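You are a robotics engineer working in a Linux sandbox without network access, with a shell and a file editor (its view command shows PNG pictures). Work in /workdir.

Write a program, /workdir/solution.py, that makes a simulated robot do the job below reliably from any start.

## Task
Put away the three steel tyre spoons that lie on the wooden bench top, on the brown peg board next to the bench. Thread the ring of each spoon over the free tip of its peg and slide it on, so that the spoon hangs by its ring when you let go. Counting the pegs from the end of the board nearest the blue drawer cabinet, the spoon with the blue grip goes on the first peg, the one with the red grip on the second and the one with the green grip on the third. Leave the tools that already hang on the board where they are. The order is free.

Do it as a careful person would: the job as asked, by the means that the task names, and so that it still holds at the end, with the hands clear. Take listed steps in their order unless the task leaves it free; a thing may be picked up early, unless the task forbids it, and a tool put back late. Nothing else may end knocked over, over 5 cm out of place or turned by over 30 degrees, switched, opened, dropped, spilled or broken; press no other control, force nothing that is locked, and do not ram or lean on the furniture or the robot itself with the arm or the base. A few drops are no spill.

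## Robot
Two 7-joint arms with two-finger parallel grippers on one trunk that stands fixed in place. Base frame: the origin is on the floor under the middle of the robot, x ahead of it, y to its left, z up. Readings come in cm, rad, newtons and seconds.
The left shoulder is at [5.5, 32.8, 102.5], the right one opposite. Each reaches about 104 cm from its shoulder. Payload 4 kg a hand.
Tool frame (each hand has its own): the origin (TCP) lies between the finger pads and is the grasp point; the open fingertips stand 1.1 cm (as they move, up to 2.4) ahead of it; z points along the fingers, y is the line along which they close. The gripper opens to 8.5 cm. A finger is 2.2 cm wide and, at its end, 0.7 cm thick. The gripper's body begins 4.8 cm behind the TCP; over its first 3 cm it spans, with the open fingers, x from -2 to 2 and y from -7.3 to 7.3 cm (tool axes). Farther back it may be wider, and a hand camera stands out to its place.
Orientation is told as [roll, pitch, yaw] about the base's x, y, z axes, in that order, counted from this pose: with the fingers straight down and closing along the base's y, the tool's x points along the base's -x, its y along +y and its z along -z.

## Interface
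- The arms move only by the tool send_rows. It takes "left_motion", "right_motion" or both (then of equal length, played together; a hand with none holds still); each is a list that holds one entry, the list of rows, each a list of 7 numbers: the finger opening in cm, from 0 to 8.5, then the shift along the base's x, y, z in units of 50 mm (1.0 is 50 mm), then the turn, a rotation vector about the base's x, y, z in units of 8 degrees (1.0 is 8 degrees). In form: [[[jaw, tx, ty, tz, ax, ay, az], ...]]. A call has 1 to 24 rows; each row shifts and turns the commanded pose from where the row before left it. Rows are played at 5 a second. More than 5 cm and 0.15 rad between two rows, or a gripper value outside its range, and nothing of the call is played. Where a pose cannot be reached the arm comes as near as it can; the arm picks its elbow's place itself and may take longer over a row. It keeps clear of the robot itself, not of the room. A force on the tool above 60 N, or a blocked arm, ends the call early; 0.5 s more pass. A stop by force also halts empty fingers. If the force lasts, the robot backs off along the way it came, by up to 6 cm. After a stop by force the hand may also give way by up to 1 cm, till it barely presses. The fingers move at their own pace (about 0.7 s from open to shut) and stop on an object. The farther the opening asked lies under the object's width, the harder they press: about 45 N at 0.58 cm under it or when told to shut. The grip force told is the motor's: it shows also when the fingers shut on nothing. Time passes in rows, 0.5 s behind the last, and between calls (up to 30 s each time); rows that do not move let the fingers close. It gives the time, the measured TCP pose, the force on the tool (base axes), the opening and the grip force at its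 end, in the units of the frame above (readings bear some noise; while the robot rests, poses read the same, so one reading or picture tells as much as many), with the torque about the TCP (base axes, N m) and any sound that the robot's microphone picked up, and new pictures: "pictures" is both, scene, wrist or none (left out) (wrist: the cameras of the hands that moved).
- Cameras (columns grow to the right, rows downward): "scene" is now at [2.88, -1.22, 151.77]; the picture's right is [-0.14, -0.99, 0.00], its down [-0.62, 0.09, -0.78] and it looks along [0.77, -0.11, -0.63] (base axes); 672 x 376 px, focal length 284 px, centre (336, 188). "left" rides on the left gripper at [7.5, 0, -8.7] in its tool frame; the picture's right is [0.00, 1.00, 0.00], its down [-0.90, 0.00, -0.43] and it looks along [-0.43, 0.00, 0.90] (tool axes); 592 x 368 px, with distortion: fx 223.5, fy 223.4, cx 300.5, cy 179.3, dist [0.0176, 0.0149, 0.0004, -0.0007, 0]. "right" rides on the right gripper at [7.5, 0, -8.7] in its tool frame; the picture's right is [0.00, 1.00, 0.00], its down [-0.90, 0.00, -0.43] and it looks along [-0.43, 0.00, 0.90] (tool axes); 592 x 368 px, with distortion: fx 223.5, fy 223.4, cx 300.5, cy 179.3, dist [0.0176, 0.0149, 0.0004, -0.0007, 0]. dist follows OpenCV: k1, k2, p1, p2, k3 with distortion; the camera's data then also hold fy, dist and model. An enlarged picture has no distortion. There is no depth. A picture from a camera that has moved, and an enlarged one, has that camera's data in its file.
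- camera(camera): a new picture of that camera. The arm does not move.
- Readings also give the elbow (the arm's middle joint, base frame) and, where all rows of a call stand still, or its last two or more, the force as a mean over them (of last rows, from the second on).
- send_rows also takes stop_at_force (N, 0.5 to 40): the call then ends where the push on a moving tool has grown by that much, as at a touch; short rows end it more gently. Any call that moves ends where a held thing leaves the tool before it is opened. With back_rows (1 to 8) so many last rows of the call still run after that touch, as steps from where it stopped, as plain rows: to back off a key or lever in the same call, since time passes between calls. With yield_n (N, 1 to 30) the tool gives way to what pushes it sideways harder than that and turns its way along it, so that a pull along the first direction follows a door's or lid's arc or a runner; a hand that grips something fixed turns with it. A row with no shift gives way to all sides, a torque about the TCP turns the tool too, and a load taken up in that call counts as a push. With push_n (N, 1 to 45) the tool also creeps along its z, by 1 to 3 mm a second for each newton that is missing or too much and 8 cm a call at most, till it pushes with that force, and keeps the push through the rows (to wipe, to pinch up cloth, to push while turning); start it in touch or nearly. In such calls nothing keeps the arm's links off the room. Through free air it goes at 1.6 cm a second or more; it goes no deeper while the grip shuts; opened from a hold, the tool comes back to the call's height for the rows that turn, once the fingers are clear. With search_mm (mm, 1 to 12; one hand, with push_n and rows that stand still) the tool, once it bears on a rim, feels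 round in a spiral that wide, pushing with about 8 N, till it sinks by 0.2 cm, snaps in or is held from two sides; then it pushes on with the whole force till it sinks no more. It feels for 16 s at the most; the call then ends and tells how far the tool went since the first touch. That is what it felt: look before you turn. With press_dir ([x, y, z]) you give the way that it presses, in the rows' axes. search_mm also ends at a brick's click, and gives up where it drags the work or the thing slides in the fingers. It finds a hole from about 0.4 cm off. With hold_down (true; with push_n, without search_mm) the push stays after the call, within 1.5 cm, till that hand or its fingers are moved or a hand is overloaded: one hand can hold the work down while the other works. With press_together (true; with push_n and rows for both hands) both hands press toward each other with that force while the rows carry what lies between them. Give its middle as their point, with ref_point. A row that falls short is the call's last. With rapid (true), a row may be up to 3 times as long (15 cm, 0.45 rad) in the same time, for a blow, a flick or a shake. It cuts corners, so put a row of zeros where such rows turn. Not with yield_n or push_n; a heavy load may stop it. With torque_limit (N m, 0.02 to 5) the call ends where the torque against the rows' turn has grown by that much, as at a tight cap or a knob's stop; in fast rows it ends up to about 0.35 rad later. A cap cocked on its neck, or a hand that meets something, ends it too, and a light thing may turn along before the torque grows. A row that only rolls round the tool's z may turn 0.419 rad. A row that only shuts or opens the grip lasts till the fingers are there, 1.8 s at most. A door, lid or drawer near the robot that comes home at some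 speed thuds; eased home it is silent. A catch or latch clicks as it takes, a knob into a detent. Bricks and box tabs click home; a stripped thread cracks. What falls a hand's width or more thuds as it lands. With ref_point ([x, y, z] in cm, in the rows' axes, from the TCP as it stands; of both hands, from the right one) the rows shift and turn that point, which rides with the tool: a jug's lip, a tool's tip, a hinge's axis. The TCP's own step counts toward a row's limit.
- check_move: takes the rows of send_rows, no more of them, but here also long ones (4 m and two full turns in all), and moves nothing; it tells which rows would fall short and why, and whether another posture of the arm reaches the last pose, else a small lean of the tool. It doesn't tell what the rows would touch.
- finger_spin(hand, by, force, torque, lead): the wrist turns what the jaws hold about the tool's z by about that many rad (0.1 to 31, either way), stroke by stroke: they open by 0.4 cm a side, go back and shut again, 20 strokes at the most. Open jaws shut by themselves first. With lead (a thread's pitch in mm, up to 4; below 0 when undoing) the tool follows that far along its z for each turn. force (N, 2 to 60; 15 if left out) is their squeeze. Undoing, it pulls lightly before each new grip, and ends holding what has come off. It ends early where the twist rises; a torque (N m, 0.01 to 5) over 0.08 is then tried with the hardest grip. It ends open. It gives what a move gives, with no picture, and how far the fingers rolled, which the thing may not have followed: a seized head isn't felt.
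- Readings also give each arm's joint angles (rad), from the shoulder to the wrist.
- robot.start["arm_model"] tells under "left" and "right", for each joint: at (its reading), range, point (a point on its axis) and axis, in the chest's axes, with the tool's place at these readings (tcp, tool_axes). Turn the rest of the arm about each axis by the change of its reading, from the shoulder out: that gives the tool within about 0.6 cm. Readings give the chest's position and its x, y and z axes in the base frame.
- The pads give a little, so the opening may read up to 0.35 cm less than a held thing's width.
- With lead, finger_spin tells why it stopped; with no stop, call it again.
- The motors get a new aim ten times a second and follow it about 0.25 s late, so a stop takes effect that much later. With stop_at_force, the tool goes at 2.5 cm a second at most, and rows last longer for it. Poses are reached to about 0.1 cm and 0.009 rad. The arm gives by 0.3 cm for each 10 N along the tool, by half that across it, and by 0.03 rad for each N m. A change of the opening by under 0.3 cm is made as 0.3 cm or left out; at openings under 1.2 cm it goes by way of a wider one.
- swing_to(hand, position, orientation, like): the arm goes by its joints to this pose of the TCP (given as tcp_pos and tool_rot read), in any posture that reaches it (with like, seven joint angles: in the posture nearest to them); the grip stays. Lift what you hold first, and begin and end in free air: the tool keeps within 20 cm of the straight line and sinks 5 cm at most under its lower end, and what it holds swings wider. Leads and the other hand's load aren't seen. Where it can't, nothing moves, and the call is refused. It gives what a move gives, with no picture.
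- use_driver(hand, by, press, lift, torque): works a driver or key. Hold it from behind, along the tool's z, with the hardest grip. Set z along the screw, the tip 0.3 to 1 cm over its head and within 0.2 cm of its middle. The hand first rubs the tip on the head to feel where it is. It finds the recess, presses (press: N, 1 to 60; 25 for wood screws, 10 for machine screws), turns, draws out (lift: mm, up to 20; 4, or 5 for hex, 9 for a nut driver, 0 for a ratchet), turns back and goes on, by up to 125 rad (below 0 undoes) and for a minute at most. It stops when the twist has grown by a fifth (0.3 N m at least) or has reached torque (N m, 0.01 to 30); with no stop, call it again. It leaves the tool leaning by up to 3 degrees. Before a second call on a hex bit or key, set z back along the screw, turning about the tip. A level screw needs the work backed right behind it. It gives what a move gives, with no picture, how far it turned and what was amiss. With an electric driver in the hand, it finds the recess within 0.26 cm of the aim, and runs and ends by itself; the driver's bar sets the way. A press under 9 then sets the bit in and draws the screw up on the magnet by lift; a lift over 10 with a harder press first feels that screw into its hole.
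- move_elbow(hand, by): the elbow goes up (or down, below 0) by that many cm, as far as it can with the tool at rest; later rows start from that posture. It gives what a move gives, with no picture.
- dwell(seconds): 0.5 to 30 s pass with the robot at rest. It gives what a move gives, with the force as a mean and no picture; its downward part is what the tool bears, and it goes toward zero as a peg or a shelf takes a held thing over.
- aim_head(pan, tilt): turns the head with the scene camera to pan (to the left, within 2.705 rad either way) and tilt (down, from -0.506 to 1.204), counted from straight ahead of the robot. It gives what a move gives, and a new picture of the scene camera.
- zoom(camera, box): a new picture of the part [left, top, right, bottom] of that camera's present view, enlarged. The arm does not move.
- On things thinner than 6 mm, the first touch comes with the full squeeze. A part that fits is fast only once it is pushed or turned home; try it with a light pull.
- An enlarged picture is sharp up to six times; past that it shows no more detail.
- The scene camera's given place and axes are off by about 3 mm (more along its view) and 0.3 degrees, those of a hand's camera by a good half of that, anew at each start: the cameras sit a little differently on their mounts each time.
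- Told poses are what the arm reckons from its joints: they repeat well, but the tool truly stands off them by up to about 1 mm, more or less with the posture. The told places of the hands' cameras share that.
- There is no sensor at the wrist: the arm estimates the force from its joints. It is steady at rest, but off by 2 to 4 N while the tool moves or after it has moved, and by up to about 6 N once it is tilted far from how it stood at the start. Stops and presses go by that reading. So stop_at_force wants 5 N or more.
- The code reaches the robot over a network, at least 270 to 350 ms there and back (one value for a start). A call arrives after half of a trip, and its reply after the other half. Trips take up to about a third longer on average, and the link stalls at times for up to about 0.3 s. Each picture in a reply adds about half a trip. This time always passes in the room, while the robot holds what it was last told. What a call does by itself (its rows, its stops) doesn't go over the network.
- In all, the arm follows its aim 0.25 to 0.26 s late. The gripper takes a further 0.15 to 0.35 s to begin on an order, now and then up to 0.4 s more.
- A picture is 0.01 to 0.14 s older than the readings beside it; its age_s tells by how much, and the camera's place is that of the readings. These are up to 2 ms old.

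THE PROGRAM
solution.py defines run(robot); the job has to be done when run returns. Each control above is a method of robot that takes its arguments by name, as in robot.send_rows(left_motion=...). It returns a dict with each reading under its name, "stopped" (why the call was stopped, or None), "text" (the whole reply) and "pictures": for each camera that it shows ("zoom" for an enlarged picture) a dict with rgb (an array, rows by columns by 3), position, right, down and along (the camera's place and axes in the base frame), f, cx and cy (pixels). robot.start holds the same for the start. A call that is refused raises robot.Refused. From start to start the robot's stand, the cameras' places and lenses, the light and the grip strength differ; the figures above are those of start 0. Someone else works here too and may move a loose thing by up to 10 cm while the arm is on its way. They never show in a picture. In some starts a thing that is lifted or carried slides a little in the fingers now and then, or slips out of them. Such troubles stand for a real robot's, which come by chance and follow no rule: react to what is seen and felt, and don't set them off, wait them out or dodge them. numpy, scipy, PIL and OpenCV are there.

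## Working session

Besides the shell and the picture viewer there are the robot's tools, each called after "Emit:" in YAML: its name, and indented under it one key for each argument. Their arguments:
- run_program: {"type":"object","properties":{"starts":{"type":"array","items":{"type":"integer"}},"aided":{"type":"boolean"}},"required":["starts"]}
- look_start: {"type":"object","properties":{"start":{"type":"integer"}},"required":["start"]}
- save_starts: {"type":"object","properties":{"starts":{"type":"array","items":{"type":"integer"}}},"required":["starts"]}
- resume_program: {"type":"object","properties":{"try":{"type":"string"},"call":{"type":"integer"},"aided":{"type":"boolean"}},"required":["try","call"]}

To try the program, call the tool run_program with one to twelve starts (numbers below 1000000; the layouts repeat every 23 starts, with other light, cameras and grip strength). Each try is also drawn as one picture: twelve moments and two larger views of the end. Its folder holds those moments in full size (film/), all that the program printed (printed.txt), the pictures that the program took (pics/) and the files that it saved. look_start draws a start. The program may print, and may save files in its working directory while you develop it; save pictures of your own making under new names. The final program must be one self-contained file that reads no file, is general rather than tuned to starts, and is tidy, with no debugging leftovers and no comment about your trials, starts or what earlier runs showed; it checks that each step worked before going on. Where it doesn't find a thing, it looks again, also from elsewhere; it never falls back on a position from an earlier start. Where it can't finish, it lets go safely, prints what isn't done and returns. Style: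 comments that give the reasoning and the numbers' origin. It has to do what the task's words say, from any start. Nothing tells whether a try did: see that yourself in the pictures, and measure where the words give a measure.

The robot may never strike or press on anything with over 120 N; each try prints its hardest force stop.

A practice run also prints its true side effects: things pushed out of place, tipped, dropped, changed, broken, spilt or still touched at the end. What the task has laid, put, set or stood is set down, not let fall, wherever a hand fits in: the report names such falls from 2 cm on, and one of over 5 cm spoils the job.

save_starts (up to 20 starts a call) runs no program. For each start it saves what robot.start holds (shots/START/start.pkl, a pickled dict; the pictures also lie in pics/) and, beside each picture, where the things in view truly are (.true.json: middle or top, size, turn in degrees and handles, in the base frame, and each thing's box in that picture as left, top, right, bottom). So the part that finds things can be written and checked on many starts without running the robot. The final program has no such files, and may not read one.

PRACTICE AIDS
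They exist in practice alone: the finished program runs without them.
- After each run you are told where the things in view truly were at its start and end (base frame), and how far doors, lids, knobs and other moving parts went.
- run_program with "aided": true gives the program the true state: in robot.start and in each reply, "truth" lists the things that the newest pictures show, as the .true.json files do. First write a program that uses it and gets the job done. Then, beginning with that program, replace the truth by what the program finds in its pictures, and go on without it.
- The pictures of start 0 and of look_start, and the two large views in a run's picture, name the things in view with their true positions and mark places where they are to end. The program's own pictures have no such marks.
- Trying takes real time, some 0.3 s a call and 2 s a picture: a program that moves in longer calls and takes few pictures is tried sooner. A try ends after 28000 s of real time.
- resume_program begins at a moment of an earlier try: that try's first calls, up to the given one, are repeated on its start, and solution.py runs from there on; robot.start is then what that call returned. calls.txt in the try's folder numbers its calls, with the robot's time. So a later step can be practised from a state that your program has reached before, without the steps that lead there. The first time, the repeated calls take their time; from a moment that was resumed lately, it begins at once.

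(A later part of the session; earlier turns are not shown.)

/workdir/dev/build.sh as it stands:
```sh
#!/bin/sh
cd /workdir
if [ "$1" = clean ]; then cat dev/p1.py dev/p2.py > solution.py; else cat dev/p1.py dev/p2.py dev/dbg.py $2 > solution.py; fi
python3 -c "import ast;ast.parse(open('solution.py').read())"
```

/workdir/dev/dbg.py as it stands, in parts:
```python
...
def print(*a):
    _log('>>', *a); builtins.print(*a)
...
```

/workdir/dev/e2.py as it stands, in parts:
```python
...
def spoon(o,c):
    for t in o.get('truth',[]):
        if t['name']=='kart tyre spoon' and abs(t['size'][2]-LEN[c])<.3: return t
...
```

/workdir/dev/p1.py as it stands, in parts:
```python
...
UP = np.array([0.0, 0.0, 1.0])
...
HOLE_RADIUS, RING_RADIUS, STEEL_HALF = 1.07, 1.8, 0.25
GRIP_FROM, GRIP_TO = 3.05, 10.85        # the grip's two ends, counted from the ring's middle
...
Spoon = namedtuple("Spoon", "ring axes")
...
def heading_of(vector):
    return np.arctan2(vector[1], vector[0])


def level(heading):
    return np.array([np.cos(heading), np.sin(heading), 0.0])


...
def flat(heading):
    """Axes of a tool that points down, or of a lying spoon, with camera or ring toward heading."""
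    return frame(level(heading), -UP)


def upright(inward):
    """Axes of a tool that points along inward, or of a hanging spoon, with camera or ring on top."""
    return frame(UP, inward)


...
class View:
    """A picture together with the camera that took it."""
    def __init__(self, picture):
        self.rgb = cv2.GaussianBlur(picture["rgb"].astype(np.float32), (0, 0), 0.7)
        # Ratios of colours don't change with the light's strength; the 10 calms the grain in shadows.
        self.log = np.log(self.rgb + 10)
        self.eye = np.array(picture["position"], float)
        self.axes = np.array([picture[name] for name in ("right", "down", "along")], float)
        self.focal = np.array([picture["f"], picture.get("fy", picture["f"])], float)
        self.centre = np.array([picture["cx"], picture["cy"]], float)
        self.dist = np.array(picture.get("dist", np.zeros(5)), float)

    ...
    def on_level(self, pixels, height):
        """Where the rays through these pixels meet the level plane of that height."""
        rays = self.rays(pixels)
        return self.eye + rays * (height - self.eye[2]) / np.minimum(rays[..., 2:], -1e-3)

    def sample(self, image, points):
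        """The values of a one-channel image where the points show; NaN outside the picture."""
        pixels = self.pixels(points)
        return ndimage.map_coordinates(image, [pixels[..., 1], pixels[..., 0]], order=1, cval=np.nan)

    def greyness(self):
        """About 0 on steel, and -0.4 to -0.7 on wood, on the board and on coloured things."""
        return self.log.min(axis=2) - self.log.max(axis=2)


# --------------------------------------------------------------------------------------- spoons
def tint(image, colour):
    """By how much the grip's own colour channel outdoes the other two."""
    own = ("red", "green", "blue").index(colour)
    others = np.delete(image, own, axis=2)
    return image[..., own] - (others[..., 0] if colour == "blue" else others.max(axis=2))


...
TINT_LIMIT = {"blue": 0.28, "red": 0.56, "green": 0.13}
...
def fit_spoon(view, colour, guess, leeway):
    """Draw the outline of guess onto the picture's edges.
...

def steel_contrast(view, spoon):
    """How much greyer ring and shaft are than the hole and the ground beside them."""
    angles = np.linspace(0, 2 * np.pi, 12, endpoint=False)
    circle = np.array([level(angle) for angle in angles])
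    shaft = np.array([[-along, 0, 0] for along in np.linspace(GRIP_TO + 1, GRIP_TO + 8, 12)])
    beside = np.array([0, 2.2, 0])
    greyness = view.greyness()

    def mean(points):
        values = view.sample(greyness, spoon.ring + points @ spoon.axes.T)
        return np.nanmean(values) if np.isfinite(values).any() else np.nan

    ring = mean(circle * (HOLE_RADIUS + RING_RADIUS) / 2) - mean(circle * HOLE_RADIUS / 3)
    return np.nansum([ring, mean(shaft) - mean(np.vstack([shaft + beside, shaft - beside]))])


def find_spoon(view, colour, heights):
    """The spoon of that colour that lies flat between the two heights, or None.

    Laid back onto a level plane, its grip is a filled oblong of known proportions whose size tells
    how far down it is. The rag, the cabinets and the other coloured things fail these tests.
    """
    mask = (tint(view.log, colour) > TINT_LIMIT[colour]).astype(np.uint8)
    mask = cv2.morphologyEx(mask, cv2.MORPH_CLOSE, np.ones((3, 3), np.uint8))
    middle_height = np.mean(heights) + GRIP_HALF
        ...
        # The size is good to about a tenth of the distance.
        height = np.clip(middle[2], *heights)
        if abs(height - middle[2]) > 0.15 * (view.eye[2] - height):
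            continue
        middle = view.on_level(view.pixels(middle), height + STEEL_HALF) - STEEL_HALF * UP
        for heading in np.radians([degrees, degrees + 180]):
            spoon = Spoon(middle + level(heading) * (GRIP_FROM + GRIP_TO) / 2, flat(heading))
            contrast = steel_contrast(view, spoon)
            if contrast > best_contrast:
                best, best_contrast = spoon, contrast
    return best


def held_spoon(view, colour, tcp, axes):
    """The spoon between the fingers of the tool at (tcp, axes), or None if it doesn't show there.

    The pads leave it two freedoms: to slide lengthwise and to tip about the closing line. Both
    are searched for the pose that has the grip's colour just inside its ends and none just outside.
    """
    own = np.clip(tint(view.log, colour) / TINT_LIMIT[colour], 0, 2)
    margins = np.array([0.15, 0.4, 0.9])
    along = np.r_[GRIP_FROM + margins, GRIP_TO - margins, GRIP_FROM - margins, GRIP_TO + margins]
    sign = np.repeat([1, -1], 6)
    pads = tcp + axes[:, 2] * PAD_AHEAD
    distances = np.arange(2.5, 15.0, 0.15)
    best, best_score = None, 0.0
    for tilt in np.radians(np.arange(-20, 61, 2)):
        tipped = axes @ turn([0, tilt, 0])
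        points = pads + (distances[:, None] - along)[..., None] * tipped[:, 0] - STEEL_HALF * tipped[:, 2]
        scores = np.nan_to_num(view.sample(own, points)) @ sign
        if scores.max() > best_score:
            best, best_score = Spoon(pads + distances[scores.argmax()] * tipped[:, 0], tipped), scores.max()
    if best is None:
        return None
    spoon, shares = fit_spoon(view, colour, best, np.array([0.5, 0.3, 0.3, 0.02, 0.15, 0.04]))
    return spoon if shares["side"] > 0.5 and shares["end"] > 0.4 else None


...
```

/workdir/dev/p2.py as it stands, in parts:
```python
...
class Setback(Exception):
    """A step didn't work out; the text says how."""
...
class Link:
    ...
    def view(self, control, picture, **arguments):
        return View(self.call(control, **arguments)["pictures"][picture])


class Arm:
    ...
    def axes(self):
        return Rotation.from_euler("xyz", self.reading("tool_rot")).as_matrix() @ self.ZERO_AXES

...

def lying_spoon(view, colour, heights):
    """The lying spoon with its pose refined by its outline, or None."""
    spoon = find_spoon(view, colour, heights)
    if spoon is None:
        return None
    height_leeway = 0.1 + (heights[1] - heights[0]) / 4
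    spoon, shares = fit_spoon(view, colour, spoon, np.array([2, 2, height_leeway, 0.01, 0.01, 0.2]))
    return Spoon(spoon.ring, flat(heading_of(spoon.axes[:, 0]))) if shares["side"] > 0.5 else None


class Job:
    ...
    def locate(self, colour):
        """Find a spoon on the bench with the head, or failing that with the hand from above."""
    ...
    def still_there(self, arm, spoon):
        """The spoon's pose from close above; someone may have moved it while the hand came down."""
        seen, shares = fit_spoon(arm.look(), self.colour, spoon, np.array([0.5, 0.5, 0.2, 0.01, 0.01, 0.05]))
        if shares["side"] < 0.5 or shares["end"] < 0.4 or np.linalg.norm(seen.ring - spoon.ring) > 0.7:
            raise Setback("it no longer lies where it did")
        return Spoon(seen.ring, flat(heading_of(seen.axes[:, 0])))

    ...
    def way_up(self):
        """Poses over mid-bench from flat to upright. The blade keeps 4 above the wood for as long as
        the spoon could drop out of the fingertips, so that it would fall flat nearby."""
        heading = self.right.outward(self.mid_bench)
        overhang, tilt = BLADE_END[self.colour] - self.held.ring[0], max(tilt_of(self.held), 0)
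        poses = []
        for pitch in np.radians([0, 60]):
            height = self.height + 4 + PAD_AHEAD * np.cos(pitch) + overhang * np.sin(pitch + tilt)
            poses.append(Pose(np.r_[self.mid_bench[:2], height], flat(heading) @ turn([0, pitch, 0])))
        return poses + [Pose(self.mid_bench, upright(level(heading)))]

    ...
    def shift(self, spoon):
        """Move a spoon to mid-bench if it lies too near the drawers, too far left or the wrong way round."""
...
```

View /tmp/b.png

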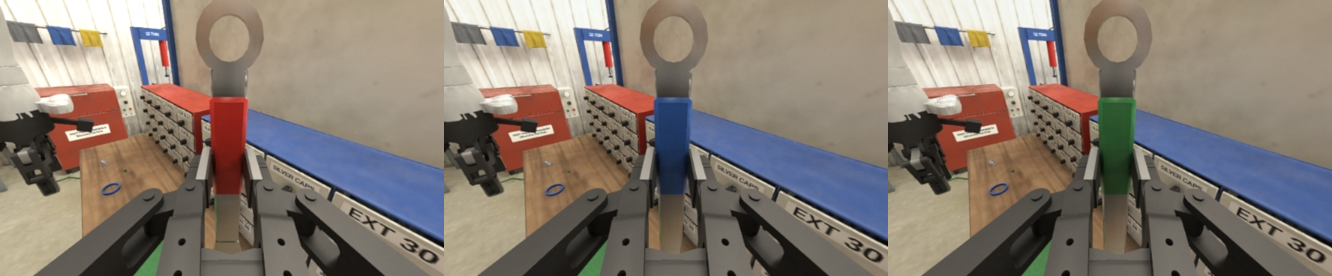

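```bash
cd /workdir && cp dev/p1.py dev/p1_v3.py && cp dev/p2.py dev/p2_v3.py && python3 - <<'E'
import re
p=open('dev/p1.py').read()
p=p.replace('''        self.log = np.log(self.rgb + 10)
''','''        self.log = np.log(self.rgb + 10)
        # About 0 on steel, and -0.4 to -0.7 on wood, on the board and on coloured things.
        self.greyness = self.log.min(axis=2) - self.log.max(axis=2)
''')
p=p.replace('''
    def greyness(self):
        """About 0 on steel, and -0.4 to -0.7 on wood, on the board and on coloured things."""
        return self.log.min(axis=2) - self.log.max(axis=2)
''','')
old=p[p.index('def steel_contrast'):p.index('def find_spoon')]
new='''def steel_contrast(view, spoon):
    """How much greyer ring and shaft are than the ground in and beside them; for one ring or many."""
    circle = np.array([level(angle) for angle in np.linspace(0, 2 * np.pi, 12, endpoint=False)])
    shaft = np.array([[-along, 0, 0] for along in np.linspace(GRIP_TO + 1, GRIP_TO + 8, 12)])
    beside = np.array([0, 2.2, 0])

    def mean(points):
        values = view.sample(view.greyness, spoon.ring[..., None, :] + points @ spoon.axes.T)
        return np.ma.masked_invalid(values).mean(axis=-1)

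    ring = mean(circle * (HOLE_RADIUS + RING_RADIUS) / 2) - mean(circle * HOLE_RADIUS / 3)
    return np.ma.filled(ring, 0) + np.ma.filled(mean(shaft) - mean(np.vstack([shaft + beside, shaft - beside])), 0)


'''
p=p.replace(old,new)
p=p.replace('''def held_spoon(''','''def search_spoon(view, colour, height):
    """The spoon whose grip has no outline of its own, like the green one on the green rag, or None.

    Each place of that colour is tried as the grip's middle, in all directions, for steel at both ends.
    """
    rows, columns = np.nonzero(tint(view.log, colour) > TINT_LIMIT[colour])
    places = view.on_level(np.column_stack([columns, rows]), height + STEEL_HALF)
    # Steps of 0.5 and of 4 degrees miss the ring by less than its width.
    places = np.unique(np.round(2 * places[:, :2]) / 2, axis=0)
    places = np.column_stack([places, np.full(len(places), height)])
    best, best_contrast = None, 0.3
    for heading in np.radians(np.arange(0, 360, 4)) if len(places) else ():
        rings = places + level(heading) * (GRIP_FROM + GRIP_TO) / 2
        contrasts = steel_contrast(view, Spoon(rings, flat(heading)))
        if contrasts.max() > best_contrast:
            best, best_contrast = Spoon(rings[contrasts.argmax()], flat(heading)), contrasts.max()
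    return best


def held_spoon(''')
open('dev/p1.py','w').write(p)
E
cat > dev/t4.py <<'E'
# false positives / timing of search_spoon on real pictures; and synthetic rag
import pickle,glob,numpy as np,sys,time,re,cv2
sys.path.insert(0,'/workdir/dev')
from p1 import *
np.set_printoptions(precision=2,suppress=True,linewidth=170)
for f,cam in [('runs/013_start4/185.pkl','scene'),('runs/013_start4/186.pkl','zoom'),('runs/013_start4/188.pkl','left'),('runs/013_start4/168.pkl','scene'),('runs/013_start4/169.pkl','zoom'),('runs/013_start4/172.pkl','right'),('runs/013_start4/004.pkl','scene')]:
    v=View(pickle.load(open(f,'rb'))['pictures'][cam])
    a=find_spoon(v,'green',(86.5,86.5))
    for c in ('green','red','blue'):
        t=time.time(); s=search_spoon(v,c,86.5); t=time.time()-t
        if s is None: print(f,c,None,round(t,1)); continue
        s2,sh=fit_spoon(v,c,s,np.array([2,2,.1,.01,.01,.2]))
        print(f,c,s.ring,s.axes[:2,0],'%.2f'%steel_contrast(v,s),{k:round(float(x),2) for k,x in sh.items()},round(t,1), a and c=='green' and (a.ring,a.axes[:2,0]))
E
python3 dev/t4.py
```

```text
runs/013_start4/185.pkl green [52.15 40.11 86.5 ] [0.31 0.95] 0.50 {'side': 1.0, 'end': 0.0, 'ring': 0.71} 0.8 (array([52.79, 43.93, 86.5 ]), array([0.28, 0.96]))
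runs/013_start4/185.pkl red [64.35 58.34 86.5 ] [-0.67 -0.74] 0.98 {'side': 0.5, 'end': 0.06, 'ring': 0.6} 4.2 False
runs/013_start4/185.pkl blue [  61.85 -107.89   86.5 ] [-0.31  0.95] 1.02 {'side': 0.62, 'end': 0.06, 'ring': 0.51} 9.5 False
runs/013_start4/186.pkl green [52.65 43.61 86.5 ] [0.31 0.95] 0.57 {'side': 1.0, 'end': 1.0, 'ring': 0.91} 0.6 (array([52.57, 43.55, 86.5 ]), array([0.28, 0.96]))
runs/013_start4/186.pkl red [65.65 58.17 86.5 ] [-0.91 -0.41] 1.35 {'side': 0.5, 'end': 0.0, 'ring': 0.43} 0.2 False
runs/013_start4/186.pkl blue [66.38 55.41 86.5 ] [-0.81 -0.59] 1.15 {'side': 0.17, 'end': 0.0, 'ring': 0.51} 0.1 False
runs/013_start4/188.pkl green [52.68 43.74 86.5 ] [0.24 0.97] 0.81 {'side': 1.0, 'end': 1.0, 'ring': 1.0} 0.8 (array([52.58, 43.76, 86.5 ]), array([0.27, 0.96]))
runs/013_start4/188.pkl red None 0.0
runs/013_start4/188.pkl blue [70.23 29.59 86.5 ] [ 0.1  -0.99] 0.30 {'side': 0.33, 'end': 0.0, 'ring': 0.34} 0.1 False
runs/013_start4/168.pkl green [ 28.24 -11.95  86.5 ] [ 0.03 -1.  ] 0.82 {'side': 1.0, 'end': 1.0, 'ring': 1.0} 0.7 (array([ 28.15, -11.89,  86.5 ]), array([ 0.01, -1.  ]))
runs/013_start4/168.pkl red [64.35 58.34 86.5 ] [-0.67 -0.74] 1.05 {'side': 0.5, 'end': 0.0, 'ring': 0.69} 3.1 False
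runs/013_start4/168.pkl blue [  61.85 -107.89   86.5 ] [-0.31  0.95] 1.00 {'side': 0.62, 'end': 0.0, 'ring': 0.57} 8.3 False
runs/013_start4/169.pkl green [ 28.24 -11.95  86.5 ] [ 0.03 -1.  ] 0.96 {'side': 1.0, 'end': 1.0, 'ring': 1.0} 0.1 (array([ 28.02, -11.96,  86.5 ]), array([ 0., -1.]))
runs/013_start4/169.pkl red [17.29  7.16 86.5 ] [-0.17 -0.98] 0.49 {'side': 0.12, 'end': 0.31, 'ring': 0.51} 0.1 False
runs/013_start4/169.pkl blue [ 27.8  -11.94  86.5 ] [ 0.98 -0.21] 0.80 {'side': 0.04, 'end': 0.0, 'ring': 0.26} 0.4 False
runs/013_start4/172.pkl green [ 27.76 -11.95  86.5 ] [-0.03 -1.  ] 0.91 {'side': 1.0, 'end': 1.0, 'ring': 1.0} 0.1 (array([ 27.87, -12.12,  86.5 ]), array([-0.01, -1.  ]))
runs/013_start4/172.pkl red [ 3.89  0.32 86.5 ] [ 0.85 -0.53] 1.77 {'side': 0.22, 'end': 0.5, 'ring': 0.26} 0.1 False
runs/013_start4/172.pkl blue None 0.1
runs/013_start4/004.pkl green [ 28.24 -11.95  86.5 ] [ 0.03 -1.  ] 0.84 {'side': 1.0, 'end': 1.0, 'ring': 1.0} 0.8 (array([ 28.23, -11.9 ,  86.5 ]), array([ 0.01, -1.  ]))
runs/013_start4/004.pkl red [65.22 58.52 86.5 ] [-0.62 -0.79] 1.05 {'side': 0.5, 'end': 0.25, 'ring': 0.49} 3.0 False
runs/013_start4/004.pkl blue [  61.85 -107.39   86.5 ] [-0.31  0.95] 1.04 {'side': 0.71, 'end': 0.06, 'ring': 0.63} 9.5 False
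```

```bash
cd /workdir && python3 - <<'E'
p=open('dev/p1.py').read()
old=p[p.index('def search_spoon'):p.index('def held_spoon')]
new='''def spoon_on_rag(view, height):
    """The green spoon where it has come to lie on the rag, which is as green as its grip; or None.

    Every green place is tried as the grip's middle, in all directions, for steel at both its ends.
    """
    green = tint(view.log, "green") - TINT_LIMIT["green"]
    places = view.on_level(np.argwhere(green > 0)[:, ::-1], height + STEEL_HALF)
    # Steps of 0.5 and of 4 degrees miss the ring by less than its width.
    places = np.unique(np.round(2 * places) / 2 * [1, 1, 0], axis=0) + height * UP
    half = (GRIP_TO - GRIP_FROM) / 2 - 0.7
    best, best_contrast = None, 0.3
    for heading in np.radians(np.arange(0, 360, 4)):
        along = view.sample(green, places[:, None] + np.outer([-half, half], level(heading)) + STEEL_HALF * UP)
        rings = places[(along > 0).all(axis=1)] + level(heading) * (GRIP_FROM + GRIP_TO) / 2
        contrasts = steel_contrast(view, Spoon(rings, flat(heading)))
        if contrasts.max(initial=0) > best_contrast:
            best, best_contrast = Spoon(rings[contrasts.argmax()], flat(heading)), contrasts.max()
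    return best


'''
p=p.replace(old,new)
p=p.replace('''            if contrast > best_contrast:
                best, best_contrast = spoon, contrast
    return best
''','''            if contrast > best_contrast:
                best, best_contrast = spoon, contrast
    if best is None and colour == "green" and np.ptp(heights) < 10:
        return spoon_on_rag(view, np.mean(heights))
    return best
''')
open('dev/p1.py','w').write(p)
p=open('dev/p2.py').read()
p=p.replace('''    return Spoon(spoon.ring, flat(heading_of(spoon.axes[:, 0]))) if shares["side"] > 0.5 else None
''','''    return Spoon(spoon.ring, flat(heading_of(spoon.axes[:, 0]))) if outline_shows(shares) else None
''')
p=p.replace('''def lying_spoon(''','''def outline_shows(shares):
    """Whether a lying spoon fits the picture. On the rag the ring has to stand in for the grip's sides."""
    return shares["end"] > 0.4 and max(shares["side"], shares["ring"]) > 0.5


def lying_spoon(''')
p=p.replace('''        if shares["side"] < 0.5 or shares["end"] < 0.4 or np.linalg.norm(seen.ring - spoon.ring) > 0.7:''','''        if not outline_shows(shares) or np.linalg.norm(seen.ring - spoon.ring) > 0.7:''')
p=p.replace('''        """Poses over mid-bench from flat to upright. The blade keeps 4 above the wood for as long as
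        the spoon could drop out of the fingertips, so that it would fall flat nearby."""''','''        """Poses over mid-bench from flat to upright and on up. Until the spoon is upright its blade
        keeps 4 above the wood, so that it hasn't far to fall if it leaves the fingertips."""''')
p=p.replace("for pitch in np.radians([0, 60]):","for pitch in np.radians([0, 60, 90]):")
open('dev/p2.py','w').write(p)
E
cat > dev/t4.py <<'E'
# all lying_spoon situations in the logs: shares; and spoon_on_rag on every green picture incl. those without the spoon
import pickle,glob,numpy as np,sys,time,re,cv2
exec(open('/workdir/dev/p1.py').read()+open('/workdir/dev/p2.py').read())
np.set_printoptions(precision=2,suppress=True,linewidth=170)
E={}
for d in sys.argv[1:]:
    L=open(d+'/log.txt').read().split('\n')
    for i,l in enumerate(L):
        m=re.match(r'\s+lying (\w+) \(array\(\[(.*?)\]',l)
        if not m: continue
        n=int(L[i-1].split()[0]); o=pickle.load(open(f'{d}/{n:03d}.pkl','rb')); cam=list(o['pictures'])[0]; v=View(o['pictures'][cam])
        z=float(m[2].split(',')[2]); H=(z,z) if cam=='zoom' else (z-4,z+4)
        s=find_spoon(v,m[1],H)
        if s is None: print('none',d,n); continue
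        s,sh=fit_spoon(v,m[1],s,np.array([2,2,.1+np.ptp(H)/4,.01,.01,.2]))
        E.setdefault(cam=='zoom',[]).append(list(sh.values()))
        if sh['end']<0.7: print(d,n,cam,m[1],sh)
        if m[1]=='green':
            r=spoon_on_rag(v,86.5)
            if r is None: print('rag none',d,n,cam)
            else:
                r2,sh=fit_spoon(v,m[1],r,np.array([2,2,.1+np.ptp(H)/4,.01,.01,.2]))
                if np.linalg.norm((r2.ring-s.ring)[:2])>0.3 or np.linalg.norm((r.ring-s.ring)[:2])>0.9: print('rag',d,n,cam,r.ring-s.ring,r2.ring-s.ring)
for k,e in E.items(): print(k,len(e),np.min(e,0),np.mean(e,0))
E
python3 dev/t4.py runs/009* runs/01[0-3]*
```

```text
rag runs/013_start11 129 left [ -4.44 -12.63  -0.39] [ -2.91 -13.59  -0.02]
True 22 [1.   1.   0.83] [1.   1.   0.99]
False 16 [1. 1. 0.] [1.   1.   0.88]
```

```bash
cd /workdir && cat > dev/x1.py <<'E'

_done = set()
def once(key):
    if key in _done: return False
    _done.add(key); return True
_pick = Job.pick
def pick(self):
    if self.colour == 'green' and once('rag'):
        keep = self.mid_bench
        self.mid_bench = np.array([37.5, 28.5, 132.0])
        self.shift(self.locate('green'))
        self.mid_bench = keep
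    _pick(self)
Job.pick = pick
_su = Job.stand_up
def su(self, c):
    _su(self, -5 if self.colour == 'red' and once('creep') else c)
Job.stand_up = su
_th = Job.thread
def th(self, peg):
    _th(self, peg)
    if self.colour in ('blue', 'green') and once('thread' + self.colour): raise Setback('forced')
Job.thread = th
E
dev/build.sh dbg dev/x1.py
```

```text
(no output)
```

Emit:
run_program:
  starts: [0]

```text
start 0: the program ran to its end; ended at 576 s after 269 calls; force stops 0; side effects: none; picture: runs/014_start0/film.png
truly, at the start (base frame, cm): kart tyre spoon middle [33.0, -3.1, 86.5], turned 0.0 degrees; third peg top [80.9, -59.1, 138.3], turned -90.0 degrees; kart tyre spoon middle [40.9, 17.0, 86.5], turned 90.0 degrees; second peg top [80.9, -50.5, 138.3], turned -90.0 degrees; kart tyre spoon middle [48.6, -8.0, 86.5], turned 90.0 degrees; first peg top [80.9, -41.9, 138.3], turned -90.0 degrees; shop rag middle [40.8, 35.2, 86.1], its own corners [[50.7, 24.8, 86.1], [51.3, 44.5, 86.1], [31.4, 45.2, 86.1], [30.8, 25.5, 86.1]], 100% lying open; black valve cap drawer middle [75.3, 40.0, 114.5], slid to 0.0 (shut 0.0, open 14.0); green valve cap drawer middle [75.3, 26.5, 114.5], slid to 0.0 (shut 0.0, open 14.0); seventy millimetre extension drawer middle [75.3, 40.0, 106.0], slid to -0.0 (shut 0.0, open 14.0); snap-in stem drawer middle [75.3, 26.5, 106.0], slid to 0.0 (shut 0.0, open 14.0); chrome bolt drawer middle [75.3, 40.0, 97.5], slid to 0.0 (shut 0.0, open 14.0); black bolt drawer middle [75.3, 26.5, 97.5], slid to 0.0 (shut 0.0, open 14.0); fifty millimetre extension drawer middle [75.3, -14.0, 114.5], slid to -0.0 (shut 0.0, open 14.0); silver valve cap drawer middle [75.3, 13.0, 114.5], slid to 0.0 (shut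 0.0, open 14.0); black nut drawer middle [75.3, -14.0, 106.0], slid to 0.0 (shut 0.0, open 14.0)
truly, at the end (base frame, cm): kart tyre spoon middle [81.1, -59.1, 123.4], turned 90.0 degrees; third peg top [80.9, -59.1, 138.3], turned -90.0 degrees; kart tyre spoon middle [81.1, -50.5, 127.1], turned 90.0 degrees; second peg top [80.9, -50.5, 138.3], turned -90.0 degrees; kart tyre spoon middle [81.2, -41.9, 125.9], turned 90.0 degrees; first peg top [80.9, -41.9, 138.3], turned -90.0 degrees; shop rag middle [40.6, 35.2, 86.1], its own corners [[50.3, 24.7, 86.1], [51.3, 44.4, 86.1], [31.4, 45.3, 86.1], [30.7, 25.6, 86.1]], 100% lying open; hub ring middle [38.0, 74.7, 86.5], turned -90.0 degrees; fifty millimetre extension drawer middle [75.3, -14.0, 114.5], slid to -0.0 (shut 0.0, open 14.0); hub nut spanner middle [81.5, -67.7, 122.3], turned -90.0 degrees; black nut drawer middle [75.3, -14.0, 106.0], slid to 0.0 (shut 0.0, open 14.0)
truly, parts that move: black valve cap drawer slides from 0 (shut) to 140 (open) mm: 0 at the start, 0 to 0 on the way, 0 at the end; green valve cap drawer slides from 0 (shut) to 140 (open) mm: 0 at the start, 0 to 0 on the way, 0 at the end; seventy millimetre extension drawer slides from 0 (shut) to 140 (open) mm: -0 at the start, -0 to -0 on the way, -0 at the end; snap-in stem drawer slides from 0 (shut) to 140 (open) mm: 0 at the start, 0 to 0 on the way, 0 at the end; chrome bolt drawer slides from 0 (shut) to 140 (open) mm: 0 at the start, 0 to 0 on the way, 0 at the end; black bolt drawer slides from 0 (shut) to 140 (open) mm: 0 at the start, 0 to 0 on the way, 0 at the end; fifty millimetre extension drawer slides from 0 (shut) to 140 (open) mm: -0 at the start, -0 to -0 on the way, -0 at the end; silver valve cap drawer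 slides from 0 (shut) to 140 (open) mm: 0 at the start, 0 to 0 on the way, 0 at the end
red spoon: it no longer lies where it did
red spoon: it sits too near the fingertips
blue spoon: forced
green spoon: forced
The blue spoon hangs on peg 1.
The red spoon hangs on peg 2.
The green spoon hangs on peg 3.
```

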